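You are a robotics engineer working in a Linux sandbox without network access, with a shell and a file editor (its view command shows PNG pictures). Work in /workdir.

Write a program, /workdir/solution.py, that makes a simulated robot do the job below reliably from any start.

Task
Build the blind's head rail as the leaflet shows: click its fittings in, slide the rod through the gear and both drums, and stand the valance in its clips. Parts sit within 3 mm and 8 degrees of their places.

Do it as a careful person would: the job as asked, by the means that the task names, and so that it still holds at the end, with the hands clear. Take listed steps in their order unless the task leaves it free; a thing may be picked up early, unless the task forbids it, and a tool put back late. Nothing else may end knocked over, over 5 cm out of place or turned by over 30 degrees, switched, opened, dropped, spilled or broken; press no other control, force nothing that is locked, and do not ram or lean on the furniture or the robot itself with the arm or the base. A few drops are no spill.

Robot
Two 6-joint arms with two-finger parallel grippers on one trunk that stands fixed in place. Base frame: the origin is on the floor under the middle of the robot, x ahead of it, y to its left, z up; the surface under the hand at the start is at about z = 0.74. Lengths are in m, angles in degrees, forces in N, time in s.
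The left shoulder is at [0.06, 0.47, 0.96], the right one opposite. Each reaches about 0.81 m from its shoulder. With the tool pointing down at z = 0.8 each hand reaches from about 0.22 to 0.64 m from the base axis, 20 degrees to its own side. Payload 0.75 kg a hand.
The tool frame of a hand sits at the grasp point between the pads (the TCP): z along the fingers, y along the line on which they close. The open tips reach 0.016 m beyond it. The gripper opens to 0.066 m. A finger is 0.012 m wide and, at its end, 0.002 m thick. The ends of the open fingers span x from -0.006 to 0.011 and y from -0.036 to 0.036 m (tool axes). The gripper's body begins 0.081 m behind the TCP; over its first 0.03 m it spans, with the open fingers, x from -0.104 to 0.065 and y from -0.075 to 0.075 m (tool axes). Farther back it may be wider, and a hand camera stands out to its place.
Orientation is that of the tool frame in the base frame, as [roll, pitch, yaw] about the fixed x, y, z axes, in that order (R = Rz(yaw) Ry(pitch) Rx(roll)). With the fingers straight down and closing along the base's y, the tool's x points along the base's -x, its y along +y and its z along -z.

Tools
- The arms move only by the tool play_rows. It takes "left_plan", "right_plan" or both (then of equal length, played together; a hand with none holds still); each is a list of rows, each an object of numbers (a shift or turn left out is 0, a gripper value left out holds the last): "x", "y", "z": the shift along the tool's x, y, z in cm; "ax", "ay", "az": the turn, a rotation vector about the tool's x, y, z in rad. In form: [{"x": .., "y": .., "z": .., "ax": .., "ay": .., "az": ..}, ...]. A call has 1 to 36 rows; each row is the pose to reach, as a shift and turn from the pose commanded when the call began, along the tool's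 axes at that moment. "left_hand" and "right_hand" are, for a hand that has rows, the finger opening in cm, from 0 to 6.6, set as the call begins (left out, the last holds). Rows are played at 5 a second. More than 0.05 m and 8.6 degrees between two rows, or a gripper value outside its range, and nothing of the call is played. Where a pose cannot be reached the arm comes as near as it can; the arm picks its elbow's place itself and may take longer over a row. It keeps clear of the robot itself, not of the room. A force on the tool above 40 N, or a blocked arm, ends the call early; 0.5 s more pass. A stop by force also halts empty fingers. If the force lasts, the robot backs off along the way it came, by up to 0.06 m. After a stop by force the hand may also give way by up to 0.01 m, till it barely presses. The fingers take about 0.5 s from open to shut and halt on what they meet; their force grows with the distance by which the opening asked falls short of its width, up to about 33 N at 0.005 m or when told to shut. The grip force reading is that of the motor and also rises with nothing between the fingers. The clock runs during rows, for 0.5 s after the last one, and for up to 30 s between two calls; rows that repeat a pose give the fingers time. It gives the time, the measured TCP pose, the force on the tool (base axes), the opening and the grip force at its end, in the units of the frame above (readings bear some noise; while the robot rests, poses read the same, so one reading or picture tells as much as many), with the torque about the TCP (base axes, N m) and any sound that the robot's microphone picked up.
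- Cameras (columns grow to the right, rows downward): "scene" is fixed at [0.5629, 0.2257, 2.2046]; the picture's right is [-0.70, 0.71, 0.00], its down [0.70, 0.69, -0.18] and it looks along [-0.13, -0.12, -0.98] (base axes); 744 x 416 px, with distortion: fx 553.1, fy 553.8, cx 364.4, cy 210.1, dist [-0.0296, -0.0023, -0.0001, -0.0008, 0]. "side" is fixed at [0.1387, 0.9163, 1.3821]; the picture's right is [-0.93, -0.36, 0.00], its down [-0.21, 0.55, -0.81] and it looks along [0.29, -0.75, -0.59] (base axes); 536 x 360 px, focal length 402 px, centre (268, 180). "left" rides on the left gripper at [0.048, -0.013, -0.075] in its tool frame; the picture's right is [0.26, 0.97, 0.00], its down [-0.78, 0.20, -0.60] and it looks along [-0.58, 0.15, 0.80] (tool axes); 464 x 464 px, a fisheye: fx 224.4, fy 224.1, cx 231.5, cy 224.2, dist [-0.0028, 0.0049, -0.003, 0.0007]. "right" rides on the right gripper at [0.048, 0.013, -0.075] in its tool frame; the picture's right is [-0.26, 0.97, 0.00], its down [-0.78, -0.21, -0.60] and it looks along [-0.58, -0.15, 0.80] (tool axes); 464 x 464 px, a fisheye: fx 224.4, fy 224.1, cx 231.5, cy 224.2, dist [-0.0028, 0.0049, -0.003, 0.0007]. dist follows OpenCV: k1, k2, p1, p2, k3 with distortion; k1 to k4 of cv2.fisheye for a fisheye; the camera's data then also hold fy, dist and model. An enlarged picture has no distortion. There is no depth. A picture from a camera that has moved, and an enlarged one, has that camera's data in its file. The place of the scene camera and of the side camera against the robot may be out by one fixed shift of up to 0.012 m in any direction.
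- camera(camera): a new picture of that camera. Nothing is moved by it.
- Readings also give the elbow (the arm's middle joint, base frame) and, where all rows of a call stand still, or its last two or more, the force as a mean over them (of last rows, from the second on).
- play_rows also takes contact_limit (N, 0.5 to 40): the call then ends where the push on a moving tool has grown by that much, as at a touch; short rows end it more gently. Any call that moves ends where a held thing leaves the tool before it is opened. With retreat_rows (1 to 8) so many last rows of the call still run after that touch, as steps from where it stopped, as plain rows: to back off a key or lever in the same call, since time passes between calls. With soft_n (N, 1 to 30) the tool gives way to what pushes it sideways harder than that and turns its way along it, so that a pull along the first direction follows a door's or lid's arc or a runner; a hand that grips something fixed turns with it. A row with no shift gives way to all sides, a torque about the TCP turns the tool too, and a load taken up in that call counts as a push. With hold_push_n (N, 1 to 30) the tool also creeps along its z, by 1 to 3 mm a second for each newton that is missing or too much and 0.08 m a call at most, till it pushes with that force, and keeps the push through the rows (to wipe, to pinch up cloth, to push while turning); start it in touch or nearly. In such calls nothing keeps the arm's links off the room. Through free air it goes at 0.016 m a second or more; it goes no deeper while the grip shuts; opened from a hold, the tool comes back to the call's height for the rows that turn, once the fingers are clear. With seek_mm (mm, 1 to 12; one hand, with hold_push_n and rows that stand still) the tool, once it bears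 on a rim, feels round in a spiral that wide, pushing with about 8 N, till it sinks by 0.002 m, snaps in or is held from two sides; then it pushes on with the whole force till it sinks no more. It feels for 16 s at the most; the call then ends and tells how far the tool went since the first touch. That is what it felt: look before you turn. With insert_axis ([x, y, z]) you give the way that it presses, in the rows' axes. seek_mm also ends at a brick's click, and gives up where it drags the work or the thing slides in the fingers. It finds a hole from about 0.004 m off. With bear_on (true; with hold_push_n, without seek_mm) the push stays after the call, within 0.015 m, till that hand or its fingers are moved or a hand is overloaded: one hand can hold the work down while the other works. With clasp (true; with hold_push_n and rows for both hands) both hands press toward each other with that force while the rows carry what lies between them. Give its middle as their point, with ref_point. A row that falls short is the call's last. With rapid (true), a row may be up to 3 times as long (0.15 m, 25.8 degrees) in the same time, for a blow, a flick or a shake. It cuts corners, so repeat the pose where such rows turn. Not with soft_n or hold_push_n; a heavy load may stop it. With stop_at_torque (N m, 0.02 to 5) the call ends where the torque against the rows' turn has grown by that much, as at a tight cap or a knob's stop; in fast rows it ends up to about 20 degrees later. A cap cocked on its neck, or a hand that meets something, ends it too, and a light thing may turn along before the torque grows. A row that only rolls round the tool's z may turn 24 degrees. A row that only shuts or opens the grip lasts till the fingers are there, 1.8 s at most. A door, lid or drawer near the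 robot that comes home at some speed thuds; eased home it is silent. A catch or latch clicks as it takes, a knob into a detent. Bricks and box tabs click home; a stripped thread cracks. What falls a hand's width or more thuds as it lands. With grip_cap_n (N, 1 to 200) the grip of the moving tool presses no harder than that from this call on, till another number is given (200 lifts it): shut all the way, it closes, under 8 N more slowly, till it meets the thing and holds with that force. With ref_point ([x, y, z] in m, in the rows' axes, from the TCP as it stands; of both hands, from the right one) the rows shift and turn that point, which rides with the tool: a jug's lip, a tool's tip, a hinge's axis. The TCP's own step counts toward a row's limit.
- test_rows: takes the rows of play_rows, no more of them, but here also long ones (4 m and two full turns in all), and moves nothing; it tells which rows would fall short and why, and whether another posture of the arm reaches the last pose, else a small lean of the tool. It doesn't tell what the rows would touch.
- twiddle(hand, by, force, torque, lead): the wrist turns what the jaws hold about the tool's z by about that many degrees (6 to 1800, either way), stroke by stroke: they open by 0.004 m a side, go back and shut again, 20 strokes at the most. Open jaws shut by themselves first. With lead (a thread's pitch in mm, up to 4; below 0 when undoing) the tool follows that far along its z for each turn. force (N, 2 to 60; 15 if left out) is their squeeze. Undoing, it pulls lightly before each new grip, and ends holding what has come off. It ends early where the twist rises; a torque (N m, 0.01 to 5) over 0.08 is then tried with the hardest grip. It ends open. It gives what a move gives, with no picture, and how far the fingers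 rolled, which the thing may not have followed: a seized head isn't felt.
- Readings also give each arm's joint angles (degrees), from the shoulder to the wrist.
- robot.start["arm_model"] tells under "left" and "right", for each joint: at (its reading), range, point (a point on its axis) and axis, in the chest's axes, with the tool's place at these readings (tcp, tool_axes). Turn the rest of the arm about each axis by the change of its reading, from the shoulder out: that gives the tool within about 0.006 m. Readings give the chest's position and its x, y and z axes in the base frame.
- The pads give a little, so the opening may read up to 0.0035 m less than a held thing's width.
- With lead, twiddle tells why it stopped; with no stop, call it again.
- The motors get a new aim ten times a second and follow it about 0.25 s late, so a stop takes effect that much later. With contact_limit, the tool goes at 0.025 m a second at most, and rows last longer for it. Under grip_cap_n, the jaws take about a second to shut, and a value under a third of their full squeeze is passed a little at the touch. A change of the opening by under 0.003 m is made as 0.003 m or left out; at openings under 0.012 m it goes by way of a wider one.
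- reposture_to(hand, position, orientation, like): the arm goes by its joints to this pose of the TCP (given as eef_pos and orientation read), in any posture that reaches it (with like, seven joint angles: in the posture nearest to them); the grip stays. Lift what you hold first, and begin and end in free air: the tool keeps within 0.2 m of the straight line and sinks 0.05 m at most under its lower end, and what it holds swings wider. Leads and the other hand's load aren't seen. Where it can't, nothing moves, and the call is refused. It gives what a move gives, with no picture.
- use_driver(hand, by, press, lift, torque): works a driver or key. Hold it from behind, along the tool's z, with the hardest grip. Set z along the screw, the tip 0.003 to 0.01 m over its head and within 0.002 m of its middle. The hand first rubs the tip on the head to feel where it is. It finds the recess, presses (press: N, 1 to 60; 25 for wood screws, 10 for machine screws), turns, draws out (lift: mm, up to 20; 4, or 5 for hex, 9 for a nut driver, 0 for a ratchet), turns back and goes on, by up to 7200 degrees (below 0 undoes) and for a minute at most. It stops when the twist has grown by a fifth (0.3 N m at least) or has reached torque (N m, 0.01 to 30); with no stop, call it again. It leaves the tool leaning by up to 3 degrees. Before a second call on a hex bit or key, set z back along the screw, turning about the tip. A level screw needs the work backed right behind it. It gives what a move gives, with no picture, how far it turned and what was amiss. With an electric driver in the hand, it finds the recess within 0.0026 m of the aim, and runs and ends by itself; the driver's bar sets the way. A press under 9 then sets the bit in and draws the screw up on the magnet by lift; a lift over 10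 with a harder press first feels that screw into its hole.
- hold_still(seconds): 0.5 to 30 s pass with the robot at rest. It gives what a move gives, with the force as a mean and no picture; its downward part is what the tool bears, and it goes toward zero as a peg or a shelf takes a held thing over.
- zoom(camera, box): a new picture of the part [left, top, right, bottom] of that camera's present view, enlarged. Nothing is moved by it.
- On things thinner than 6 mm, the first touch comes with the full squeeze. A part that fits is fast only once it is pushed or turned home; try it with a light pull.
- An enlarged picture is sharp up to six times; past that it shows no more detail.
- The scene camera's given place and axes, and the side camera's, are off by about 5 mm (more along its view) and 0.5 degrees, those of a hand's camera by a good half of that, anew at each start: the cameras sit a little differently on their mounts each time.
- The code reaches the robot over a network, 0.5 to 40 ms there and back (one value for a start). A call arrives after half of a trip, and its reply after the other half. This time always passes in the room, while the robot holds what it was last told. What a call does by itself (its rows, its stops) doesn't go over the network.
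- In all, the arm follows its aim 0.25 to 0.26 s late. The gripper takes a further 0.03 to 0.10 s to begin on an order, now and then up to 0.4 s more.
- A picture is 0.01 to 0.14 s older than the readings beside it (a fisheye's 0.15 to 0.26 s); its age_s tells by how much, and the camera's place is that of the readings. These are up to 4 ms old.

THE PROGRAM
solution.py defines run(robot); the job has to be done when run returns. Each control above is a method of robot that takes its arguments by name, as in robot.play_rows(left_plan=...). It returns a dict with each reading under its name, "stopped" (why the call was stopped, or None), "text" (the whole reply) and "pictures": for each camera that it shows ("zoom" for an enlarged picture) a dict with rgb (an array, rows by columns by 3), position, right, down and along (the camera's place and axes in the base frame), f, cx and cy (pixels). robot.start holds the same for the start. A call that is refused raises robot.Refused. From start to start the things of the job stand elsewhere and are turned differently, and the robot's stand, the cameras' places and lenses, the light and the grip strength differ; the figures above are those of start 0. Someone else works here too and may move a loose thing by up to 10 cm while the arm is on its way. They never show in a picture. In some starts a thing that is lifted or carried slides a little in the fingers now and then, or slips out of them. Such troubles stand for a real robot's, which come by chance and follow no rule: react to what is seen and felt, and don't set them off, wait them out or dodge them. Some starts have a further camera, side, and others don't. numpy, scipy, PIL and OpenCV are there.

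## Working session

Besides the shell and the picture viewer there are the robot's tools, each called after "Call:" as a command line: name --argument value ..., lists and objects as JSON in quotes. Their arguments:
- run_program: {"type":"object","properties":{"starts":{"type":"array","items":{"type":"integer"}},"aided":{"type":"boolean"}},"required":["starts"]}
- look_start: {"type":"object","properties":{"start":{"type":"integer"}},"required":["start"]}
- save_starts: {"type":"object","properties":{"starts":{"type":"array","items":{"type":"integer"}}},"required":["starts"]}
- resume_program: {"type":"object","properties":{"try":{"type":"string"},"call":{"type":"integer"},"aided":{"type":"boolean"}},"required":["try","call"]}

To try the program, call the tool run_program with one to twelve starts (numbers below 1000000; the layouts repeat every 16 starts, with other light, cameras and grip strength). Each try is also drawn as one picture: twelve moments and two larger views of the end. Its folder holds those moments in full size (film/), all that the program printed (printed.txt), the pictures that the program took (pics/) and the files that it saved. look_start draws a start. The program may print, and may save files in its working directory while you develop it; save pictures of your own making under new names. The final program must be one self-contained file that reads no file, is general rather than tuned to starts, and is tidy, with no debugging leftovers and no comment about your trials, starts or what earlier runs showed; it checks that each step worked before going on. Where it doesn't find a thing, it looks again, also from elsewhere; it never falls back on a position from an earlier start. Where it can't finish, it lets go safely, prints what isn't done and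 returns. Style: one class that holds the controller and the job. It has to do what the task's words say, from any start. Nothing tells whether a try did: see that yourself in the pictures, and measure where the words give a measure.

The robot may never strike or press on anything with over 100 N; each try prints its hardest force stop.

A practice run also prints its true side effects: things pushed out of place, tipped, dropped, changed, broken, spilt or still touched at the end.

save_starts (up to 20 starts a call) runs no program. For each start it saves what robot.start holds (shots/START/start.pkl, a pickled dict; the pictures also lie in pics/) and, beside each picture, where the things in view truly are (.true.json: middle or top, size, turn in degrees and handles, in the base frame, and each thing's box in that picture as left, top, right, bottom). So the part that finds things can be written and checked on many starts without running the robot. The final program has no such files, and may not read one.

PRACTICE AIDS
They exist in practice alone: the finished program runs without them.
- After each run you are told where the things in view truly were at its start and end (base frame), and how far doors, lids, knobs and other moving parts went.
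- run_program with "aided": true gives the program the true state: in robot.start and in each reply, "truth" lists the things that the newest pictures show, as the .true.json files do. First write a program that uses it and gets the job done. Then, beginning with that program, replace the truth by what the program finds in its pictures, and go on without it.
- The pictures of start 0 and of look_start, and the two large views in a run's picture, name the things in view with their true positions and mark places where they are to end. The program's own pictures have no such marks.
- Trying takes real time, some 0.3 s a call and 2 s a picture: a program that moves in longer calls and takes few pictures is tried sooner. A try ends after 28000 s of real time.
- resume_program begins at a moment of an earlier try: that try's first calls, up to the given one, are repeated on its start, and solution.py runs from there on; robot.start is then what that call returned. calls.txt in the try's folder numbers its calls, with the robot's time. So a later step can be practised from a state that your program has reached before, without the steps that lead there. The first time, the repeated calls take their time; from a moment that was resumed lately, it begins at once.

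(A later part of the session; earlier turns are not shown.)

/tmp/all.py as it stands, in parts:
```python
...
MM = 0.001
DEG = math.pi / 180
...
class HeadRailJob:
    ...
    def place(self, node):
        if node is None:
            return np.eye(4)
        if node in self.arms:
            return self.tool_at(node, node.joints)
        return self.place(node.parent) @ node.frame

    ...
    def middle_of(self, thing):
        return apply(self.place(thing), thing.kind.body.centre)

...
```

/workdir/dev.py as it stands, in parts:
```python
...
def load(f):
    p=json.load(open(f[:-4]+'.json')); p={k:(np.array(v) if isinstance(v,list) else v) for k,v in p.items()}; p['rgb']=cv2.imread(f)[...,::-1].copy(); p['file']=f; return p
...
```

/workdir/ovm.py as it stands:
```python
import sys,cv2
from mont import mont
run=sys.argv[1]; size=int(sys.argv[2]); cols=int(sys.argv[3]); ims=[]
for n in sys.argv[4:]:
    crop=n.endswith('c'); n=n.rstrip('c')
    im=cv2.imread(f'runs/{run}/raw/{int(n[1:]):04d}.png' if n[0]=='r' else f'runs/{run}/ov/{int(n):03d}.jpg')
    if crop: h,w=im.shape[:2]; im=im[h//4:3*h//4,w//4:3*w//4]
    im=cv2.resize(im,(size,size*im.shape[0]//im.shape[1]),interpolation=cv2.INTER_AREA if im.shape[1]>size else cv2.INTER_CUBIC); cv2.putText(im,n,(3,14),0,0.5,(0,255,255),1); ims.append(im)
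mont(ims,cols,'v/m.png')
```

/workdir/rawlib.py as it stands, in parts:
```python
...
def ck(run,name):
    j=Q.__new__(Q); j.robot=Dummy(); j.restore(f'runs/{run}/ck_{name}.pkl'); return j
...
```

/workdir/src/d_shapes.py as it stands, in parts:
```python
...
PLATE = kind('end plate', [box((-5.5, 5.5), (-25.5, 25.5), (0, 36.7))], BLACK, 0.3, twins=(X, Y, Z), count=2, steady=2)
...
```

```bash
cd /workdir && grep -n twin bak/src_ctx5/p_plan.py bak/src_ctx5/r_job.py; python3 - <<'E'
import json,glob
f=sorted(glob.glob('shots/*/pics/*scene.true.json'))[0]; d=json.load(open(f)); 
for t in (d if isinstance(d,list) else d.get('things',d)):
    if 'plate' in str(t) or 'gear' in str(t): print(t)
E
python3 ovm.py 024_start58 450 3 r433c r440c r455c r459c r468c r474c; grep -n "look" runs/024_start58/log.txt | awk '$3>=0' | sed -n '99,108p' | cut -c1-60
```

```text
{'name': 'tilt gear', 'centre': [0.423, 0.43, 0.753], 'size': [0.026, 0.05, 0.033], 'yaw': -68.0, 'tilt': 90, 'foot_top_z': [0.74, 0.766], 'box': [452, 317, 470, 339]}
{'name': 'end plate', 'centre': [0.493, -0.199, 0.745], 'size': [0.011, 0.051, 0.037], 'yaw': 130.0, 'tilt': 90, 'foot_top_z': [0.74, 0.751], 'box': [263, 171, 279, 191]}
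{'name': 'end plate', 'centre': [0.307, -0.063, 0.745], 'size': [0.011, 0.051, 0.037], 'yaw': 61.0, 'tilt': 90, 'foot_top_z': [0.74, 0.751], 'box': [344, 158, 365, 176]}
296: 922.8 c436   look99 plat75[ 0.4 -1.4  1.9] plat73[ 0.5 
299: 930.8 c441   look100 plat87[0.6 0.3 0.8]
302: 936.0 c443   look101 plat86[-0. -0.  0.] boar82[0.5 0.8
306: 969.2 c455   look102 plat78[-0.4 -2.5 -0.2] boar72[-1.3
309: 977.2 c460   look103 plat89[ 0.1  0.7 -1.1]
312: 983.5 c462   look104 plat85[-0.4 -0.2  0.1]
316: 996.5 c468   look105 plat62[-1.   0.1 -0.3] boar75[-0. 
319:1004.0 c473   look106 plat70[ 0.8 -0.6  0.1]
322:1009.4 c475   look107 rail82[ 1.6 -0.1  0.5] plat65[-0. 
323:1011.8 c477   look108 plat59[-0.1  0.1  0.2] rail72[-0.2[ WARN:0@0.010] global loadsave.cpp:275 findDecoder imread_('runs/024_start58/raw/0433.png'): can't open/read file: check file path/integrity
Traceback (most recent call last):
  File "/workdir/ovm.py", line 7, in <module>
    if crop: h,w=im.shape[:2]; im=im[h//4:3*h//4,w//4:3*w//4]
                 ^^^^^^^^
AttributeError: 'NoneType' object has no attribute 'shape'
```

View /workdir/v/leaf.png

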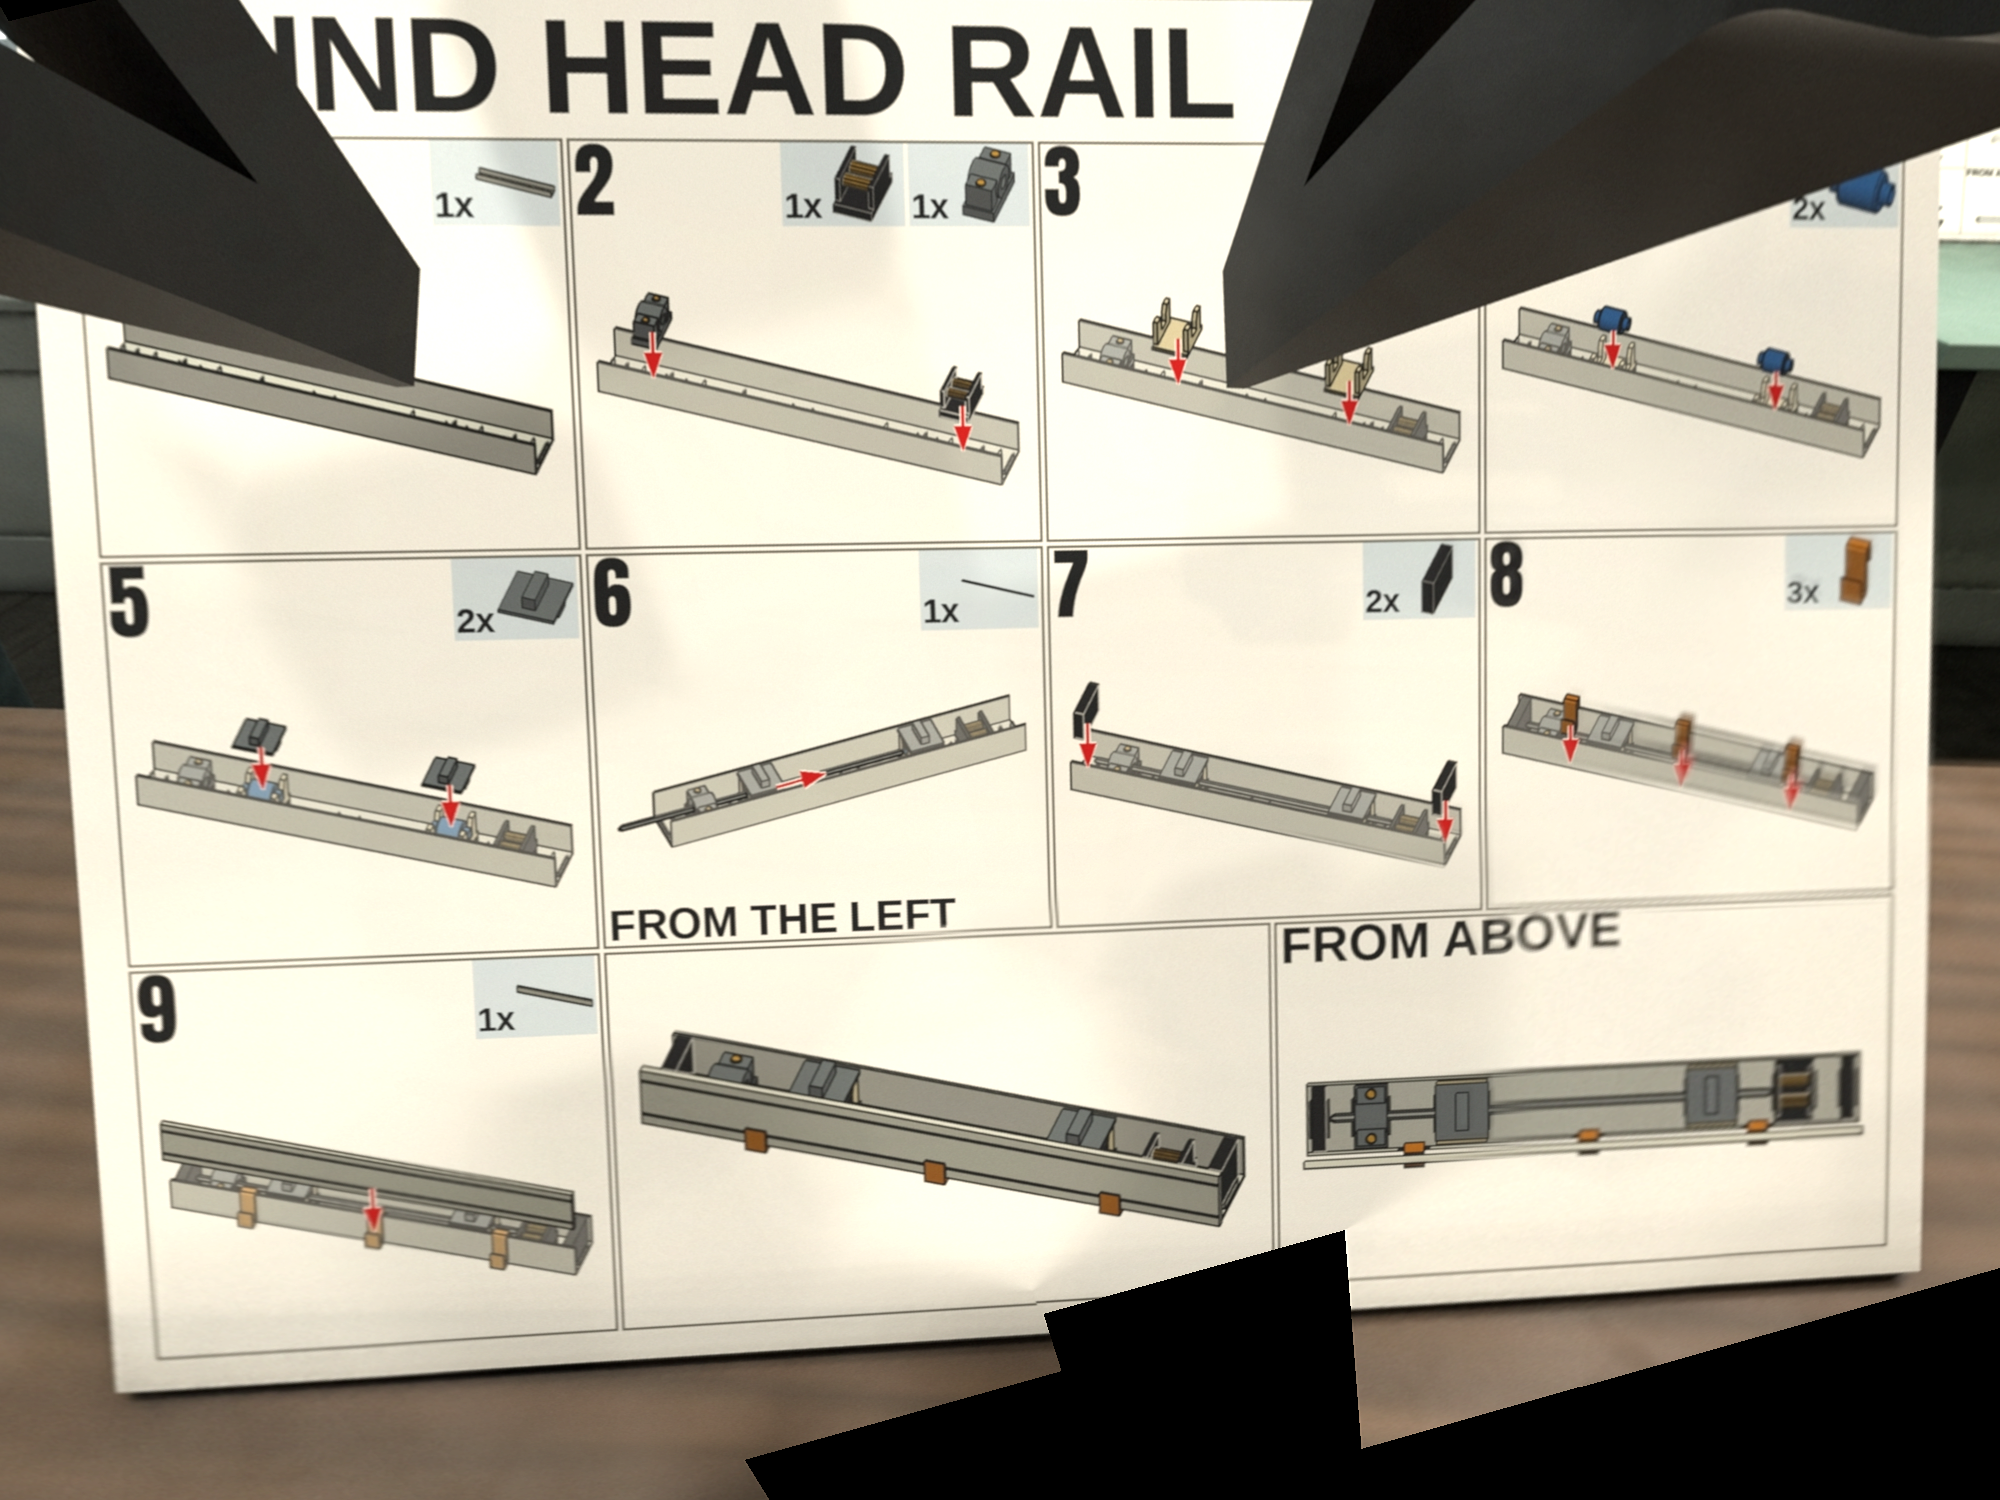

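```bash
cd /workdir && cat rawlib.py; cat > h6.py <<'E'
from rawlib import *
T={49:[((277,-297),101,'?'),((583,-188),9,'ok')],50:[((358,128),96,'ok'),((642,-85),7,'FAIL')],52:[((422,-102),-8,'FAIL')],53:[((407,-254),144,'ok'),((507,-182),145,'ok')],56:[((392,-70),6,'ok'),((276,-299),165,'ok')],58:[((344,-112),37,'FAIL')]}
for s,l in T.items():
    j=ck(f'024_start{s}','s8')
    for p,yaw,res in l:
        t=min([t for t in j.things if t.kind is PLATE],key=lambda t:np.linalg.norm(j.middle_of(t)[:2]/MM-p)); F=j.place(t)
        print(s,res,'true yaw',yaw,'model z yaw',round(math.atan2(F[1,2],F[0,2])/DEG),'x up',F[2,0].round())
E
python3 h6.py
```

```text
from dev import *
exec(open('/workdir/dbg.py').read())
class Dummy: t=0; n=0
class Q(J):
    save_pics=False
    def log(s,*a):
        if getattr(s,'verbose',0): print(*a)
def raw(run,n):
    j=Q.__new__(Q); j.robot=Dummy(); j.restore(f'runs/{run}/raw/{n:04d}.pkl'); p,node=j.shot
    p=dict(p,rgb=cv2.imread(f'runs/{run}/raw/{n:04d}.png')[...,::-1].copy()); return j,p,node
def ck(run,name):
    j=Q.__new__(Q); j.robot=Dummy(); j.restore(f'runs/{run}/ck_{name}.pkl'); return j
np.set_printoptions(precision=2,suppress=True,linewidth=200)
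49 ? true yaw 101 model z yaw -79 x up -1.0
49 ok true yaw 9 model z yaw -171 x up -1.0
50 ok true yaw 96 model z yaw -84 x up -1.0
50 FAIL true yaw 7 model z yaw 7 x up -1.0
52 FAIL true yaw -8 model z yaw -8 x up -1.0
53 ok true yaw 144 model z yaw -36 x up -1.0
53 ok true yaw 145 model z yaw -35 x up -1.0
56 ok true yaw 6 model z yaw -174 x up -1.0
56 ok true yaw 165 model z yaw -15 x up -1.0
58 FAIL true yaw 37 model z yaw 37 x up -1.0
```

```bash
cd /workdir && ls && wc -l src/* && cat mk.py dbg.py x6.py
```

```text
alt1.py
bak
board.pkl
cal.py
cal2.py
cases.pkl
dbg.py
det.pkl
dev.py
e1.py
e2.py
e3.py
e4.py
e5.py
e6.py
e7.py
e8.py
f1.py
f10.py
f11.py
f12.py
f13.py
f14.py
f15.py
f16.py
f17.py
f18.py
f2.py
f3.py
f4.py
f5.py
f6.py
f7.py
f8.py
f9.py
finger.pkl
g1.py
g2.py
g3.py
h1.py
h2.py
h3.py
h4.py
h5.py
h6.py
i1.py
k1.py
k2.py
k3.py
k4.py
k5.py
kin.pkl
lib0.py
mk.py
models.py
mont.py
old_chain.py
ovm.py
pics
plot.py
q.py
railviews.pkl
rawlib.py
rect.py
rest.pkl
runs
shots
solution.py
src
start0
stitch.py
t.py
t1.py
t2.py
t3.py
t4.py
t5.py
t6.py
truth.py
v
x1.py
x2.py
x3.py
x4.py
x5.py
x6.py
x7.py
x8.py
   212 src/a_geom.py
   220 src/b_fit.py
    84 src/c_arm.py
   235 src/d_shapes.py
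   176 src/e_find.py
   152 src/m_class.py
   172 src/n_know.py
   145 src/o_see.py
   186 src/p_plan.py
   117 src/q_moves.py
   202 src/r_job.py
    60 src/y_run.py
  1961 total
import sys,glob
def source(extra=()): return ''.join(open(f).read() for f in sorted(glob.glob('/workdir/src/[a-y]_*.py')))+''.join('\n\n'+open(f).read() for f in extra)
if __name__=='__main__': open('/workdir/solution.py','w').write(source(sys.argv[1:]))
import pickle,time,traceback,os,io,sys
np.set_printoptions(precision=1,suppress=True,linewidth=200)
KN={k.name:k for k in FITTINGS+[RAIL,BOARD,REST,LEAFLET,ROD,VALANCE]}
KN.update({s.name:s for s in STEPS})
class Proxy:
    def __init__(s,robot): s.r=robot; s.n=0; s.start=robot.start; s.Refused=robot.Refused; s.t=0; s.f=open('calls.log','w'); s.truth=None
    def __getattr__(s,name):
        def call(**k):
            r=getattr(s.r,name)(**k); s.n+=1; s.t=r.get('time',s.t); s.truth=r.get('truth',s.truth)
            s.f.write(f'--- {s.n} {name}\n'+r['text']+'\n'); s.f.flush(); return r
        return call
def short(t): return t.kind.name.split()[-1][:4] if hasattr(t.kind,'name') else 'fing'
class J(HeadRailJob):
    save_pics=True
    def log(s,*a): s.lf.write(f'{s.robot.t:6.1f} c{s.robot.n} '+' '.join(str(x) for x in a)+'\n'); s.lf.flush()
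    def __init__(s,robot):
        s.lf=open('log.txt','w'); s.npic=0; os.makedirs('ov',exist_ok=True); super().__init__(Proxy(robot))
    def read(s,reply):
        r=super().read(reply)
        for l in reply['text'].splitlines():
            if l.startswith('heard'): s.log('  SOUND',l)
        if reply.get('stopped'): s.log('STOP',reply['stopped'])
        return r
    def measure(s,picture,camera,things,*a,**k):
        before=[s.relative(t,camera) for t in things]; g=super().measure(picture,camera,things,*a,**k)
        if things and things[0].at is None: return g
        s.npic+=1; C=s.place(camera)
        s.log(f'  look{s.npic}',' '.join(f'{short(t)}{getattr(t,"found",0)*100:.0f}'+(f'{C[:3,:3]@gap(s.relative(t,camera),b)[:3]/MM}' if k<2 else '') for k,(t,b) in enumerate(zip(things,before))))
        if s.save_pics:
            items=[(t.kind.body,s.relative(t,camera)) for t in things]+[(b,inverse(C)@f) for b,f in s.screens(camera,things)]
            im=(255*(np.clip(picture['rgb'][...,::-1],0,255)/255.)**0.75).astype(np.uint8); im=cv2.resize(im,None,fx=2,fy=2,interpolation=cv2.INTER_CUBIC)
            for k in range(len(things)):
                e=edge_samples(picture,items,k,4,1500)
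                for u,v in (project(picture,apply(items[k][1],e.points))+0.5)*2-0.5: cv2.circle(im,(int(u*16),int(v*16)),14,[(0,255,0),(0,0,255),(255,0,255),(0,255,255),(255,255,0)][k%5],-1,cv2.LINE_AA,4)
            cv2.imwrite(f'ov/{s.npic:03d}.jpg',im)
        return g
    def err(s,arm,tool): return gap(s.place(arm)@TIP,tool@TIP)/DOUBT_UNITS
    def notice_shift(s,picture,camera,thing):
        b=thing.frame.copy(); super().notice_shift(picture,camera,thing)
        if not np.array_equal(b,thing.frame): s.log('  SHIFT',short(thing),'held' if thing.parent in s.arms else '',gap(thing.frame,b)/DOUBT_UNITS)
    def sink(s,arm,tool,*a,**k):
        n=s.robot.n; e=s.err(arm,tool); super().sink(arm,tool,*a,**k); s.log('  sink',s.robot.n-n,e[:3],'->',s.err(arm,tool),round(arm.drag[1]/DEG,2))
    def set_fingers(s,arm,o): super().set_fingers(arm,o); s.log(f'  fingers {o/MM:.1f} -> {arm.width/MM:.1f}')
    def bear_down(s,arm,force,*a,**k):
        T=s.place(arm); r=super().bear_down(arm,force,*a,**k); s.log('  bear',force[2],s.err(arm,T)); return r
    def pick(s,thing,leg):
        s.log('PICK',short(thing),leg.arm.name,f'w{leg.width/MM:.0f} o{leg.opening/MM:.0f} tw{np.linalg.norm(leg.twist)/DEG:.0f} legs{leg.legs} cost{leg.cost:.1f}',s.middle_of(thing)/MM,'z',(s.place(thing)@leg.grip)[:3,2]*10); super().pick(thing,leg)
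        s.log('  in hand',gap(inverse(TIP)@thing.frame@leg.grip@TIP,np.eye(4))/DOUBT_UNITS)
    def put_down(s,thing,leg): s.log('PUT',short(thing),leg.frame[:3,3]/MM); super().put_down(thing,leg)
    def offset(s,thing,base,seat):
        r=super().offset(thing,base,seat); s.log('  offset',r,rotvec(s.relative(thing,base)[:3,:3]@seat[:3,:3].T)/DEG); return r
    def make_room(s,thing,goals): s.log('MAKE ROOM',short(thing)); super().make_room(thing,goals)
    def shift_rail(s): s.log('RAIL at',s.place(s.rail)[:3,3]/MM); super().shift_rail(); s.log('RAIL now',s.place(s.rail)[:3,3]/MM)
    def insert(s,thing,leg,*a):
        s.log('INSERT',short(thing),'on',short(a[0]),f'release{leg.release/MM:.0f}','z',(leg.frame@inverse(thing.frame))[:3,2]*10); r=super().insert(thing,leg,*a); s.log('  seated',r,thing.frame[:3,3]/MM,rotvec(thing.frame[:3,:3])/DEG); return r
    def slide(s,arm,tip,*a):
        super().slide(arm,tip,*a); s.log('  slide',round(tip),apply(s.relative(arm.held,s.rail),ROD_TIP*MM*X)/MM,rotvec(s.relative(arm.held,s.rail)[:3,:3])/DEG)
    def watch_rod(s,arm):
        super().watch_rod(arm); s.log('  watched',apply(s.relative(arm.held,s.rail),ROD_TIP*MM*X)/MM)
    def pull_rod(s,rod,until): s.log('PULL',round(s.rod_tip(rod),1)); super().pull_rod(rod,until)
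    def survey(s):
        s.log('SURVEY'); super().survey(); s.log('  lost',[short(t) for t in s.things if t.lost])
    def take_note(s,thing,seen,camera):
        if s.robot.t>40: s.log('  NOTE',short(thing),s.middle_of(thing)/MM,'->',apply(seen.frame,seen.kind.body.centre)/MM,'up',seen.frame[2,:3],f'f{seen.found:.2f} c{seen.colour:.2f} m{seen.merit:.1f}')
        super().take_note(thing,seen,camera)
    def inspect(s,thing,spot):
        s.log('INSPECT',short(thing),spot/MM); r=super().inspect(thing,spot); s.log('  ->',r); return r
    def recover(s): s.log('TROUBLE',getattr(s,'last','')); super().recover()
    def fit_part(s,step):
        try: return super().fit_part(step)
        except Exception as e: s.last=str(e); raise
    def fit_rod(s,step):
        try: return super().fit_rod(step)
        except Exception as e: s.last=str(e); raise
    def fit(s,picture,camera,things):
        s.nfit=getattr(s,'nfit',0)+1; return super().fit(picture,camera,things)
    def snap(s,camera,box=None):
        p=super().snap(camera,box); os.makedirs('raw',exist_ok=True); cv2.imwrite(f'raw/{s.robot.n:04d}.png',p['rgb'][...,::-1])
        node=s.scene if camera=='scene' else s.arms[camera=='right'].camera
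        if node is not s.scene:
            with open(f'raw/{s.robot.n:04d}.pkl','wb') as f: s.pickler(f).dump(dict({k:v for k,v in s.__dict__.items() if k not in('robot','lf','table_marks')},shot=({k:v for k,v in p.items() if k!='rgb'},node)))
        return p
    def pickler(s,f):
        for a in s.arms: a.lens=dict(a.lens,rgb=np.zeros(a.lens['rgb'].shape[:2]+(0,)))
        class P(pickle.Pickler):
            def persistent_id(p,o): return next((n for n,k in KN.items() if k is o),None) if isinstance(o,Record) else None
        return P(f)
    def checkpoint(s,name):
        with open(f'ck_{name}.pkl','wb') as f: s.pickler(f).dump({k:v for k,v in s.__dict__.items() if k not in('robot','lf')})
        s.log('CHECKPOINT',name,'rail',s.place(s.rail)[:3,3]/MM)
    def restore(s,fn):
        class U(pickle.Unpickler):
            def persistent_load(p,n): return KN[n]
        s.__dict__.update(U(open(fn,'rb')).load())
def run(robot):
    j=J(robot); t0=time.time()
    try:
        j.prepare(); j.checkpoint('prep')
        for k,step in enumerate(STEPS): j.carry_out(step); j.checkpoint(f's{k}')
        for arm in j.arms: j.park(arm)
        j.log('DONE')
    except Exception: j.log(traceback.format_exc())
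    j.log('real',time.time()-t0,'cpu',time.process_time())
```

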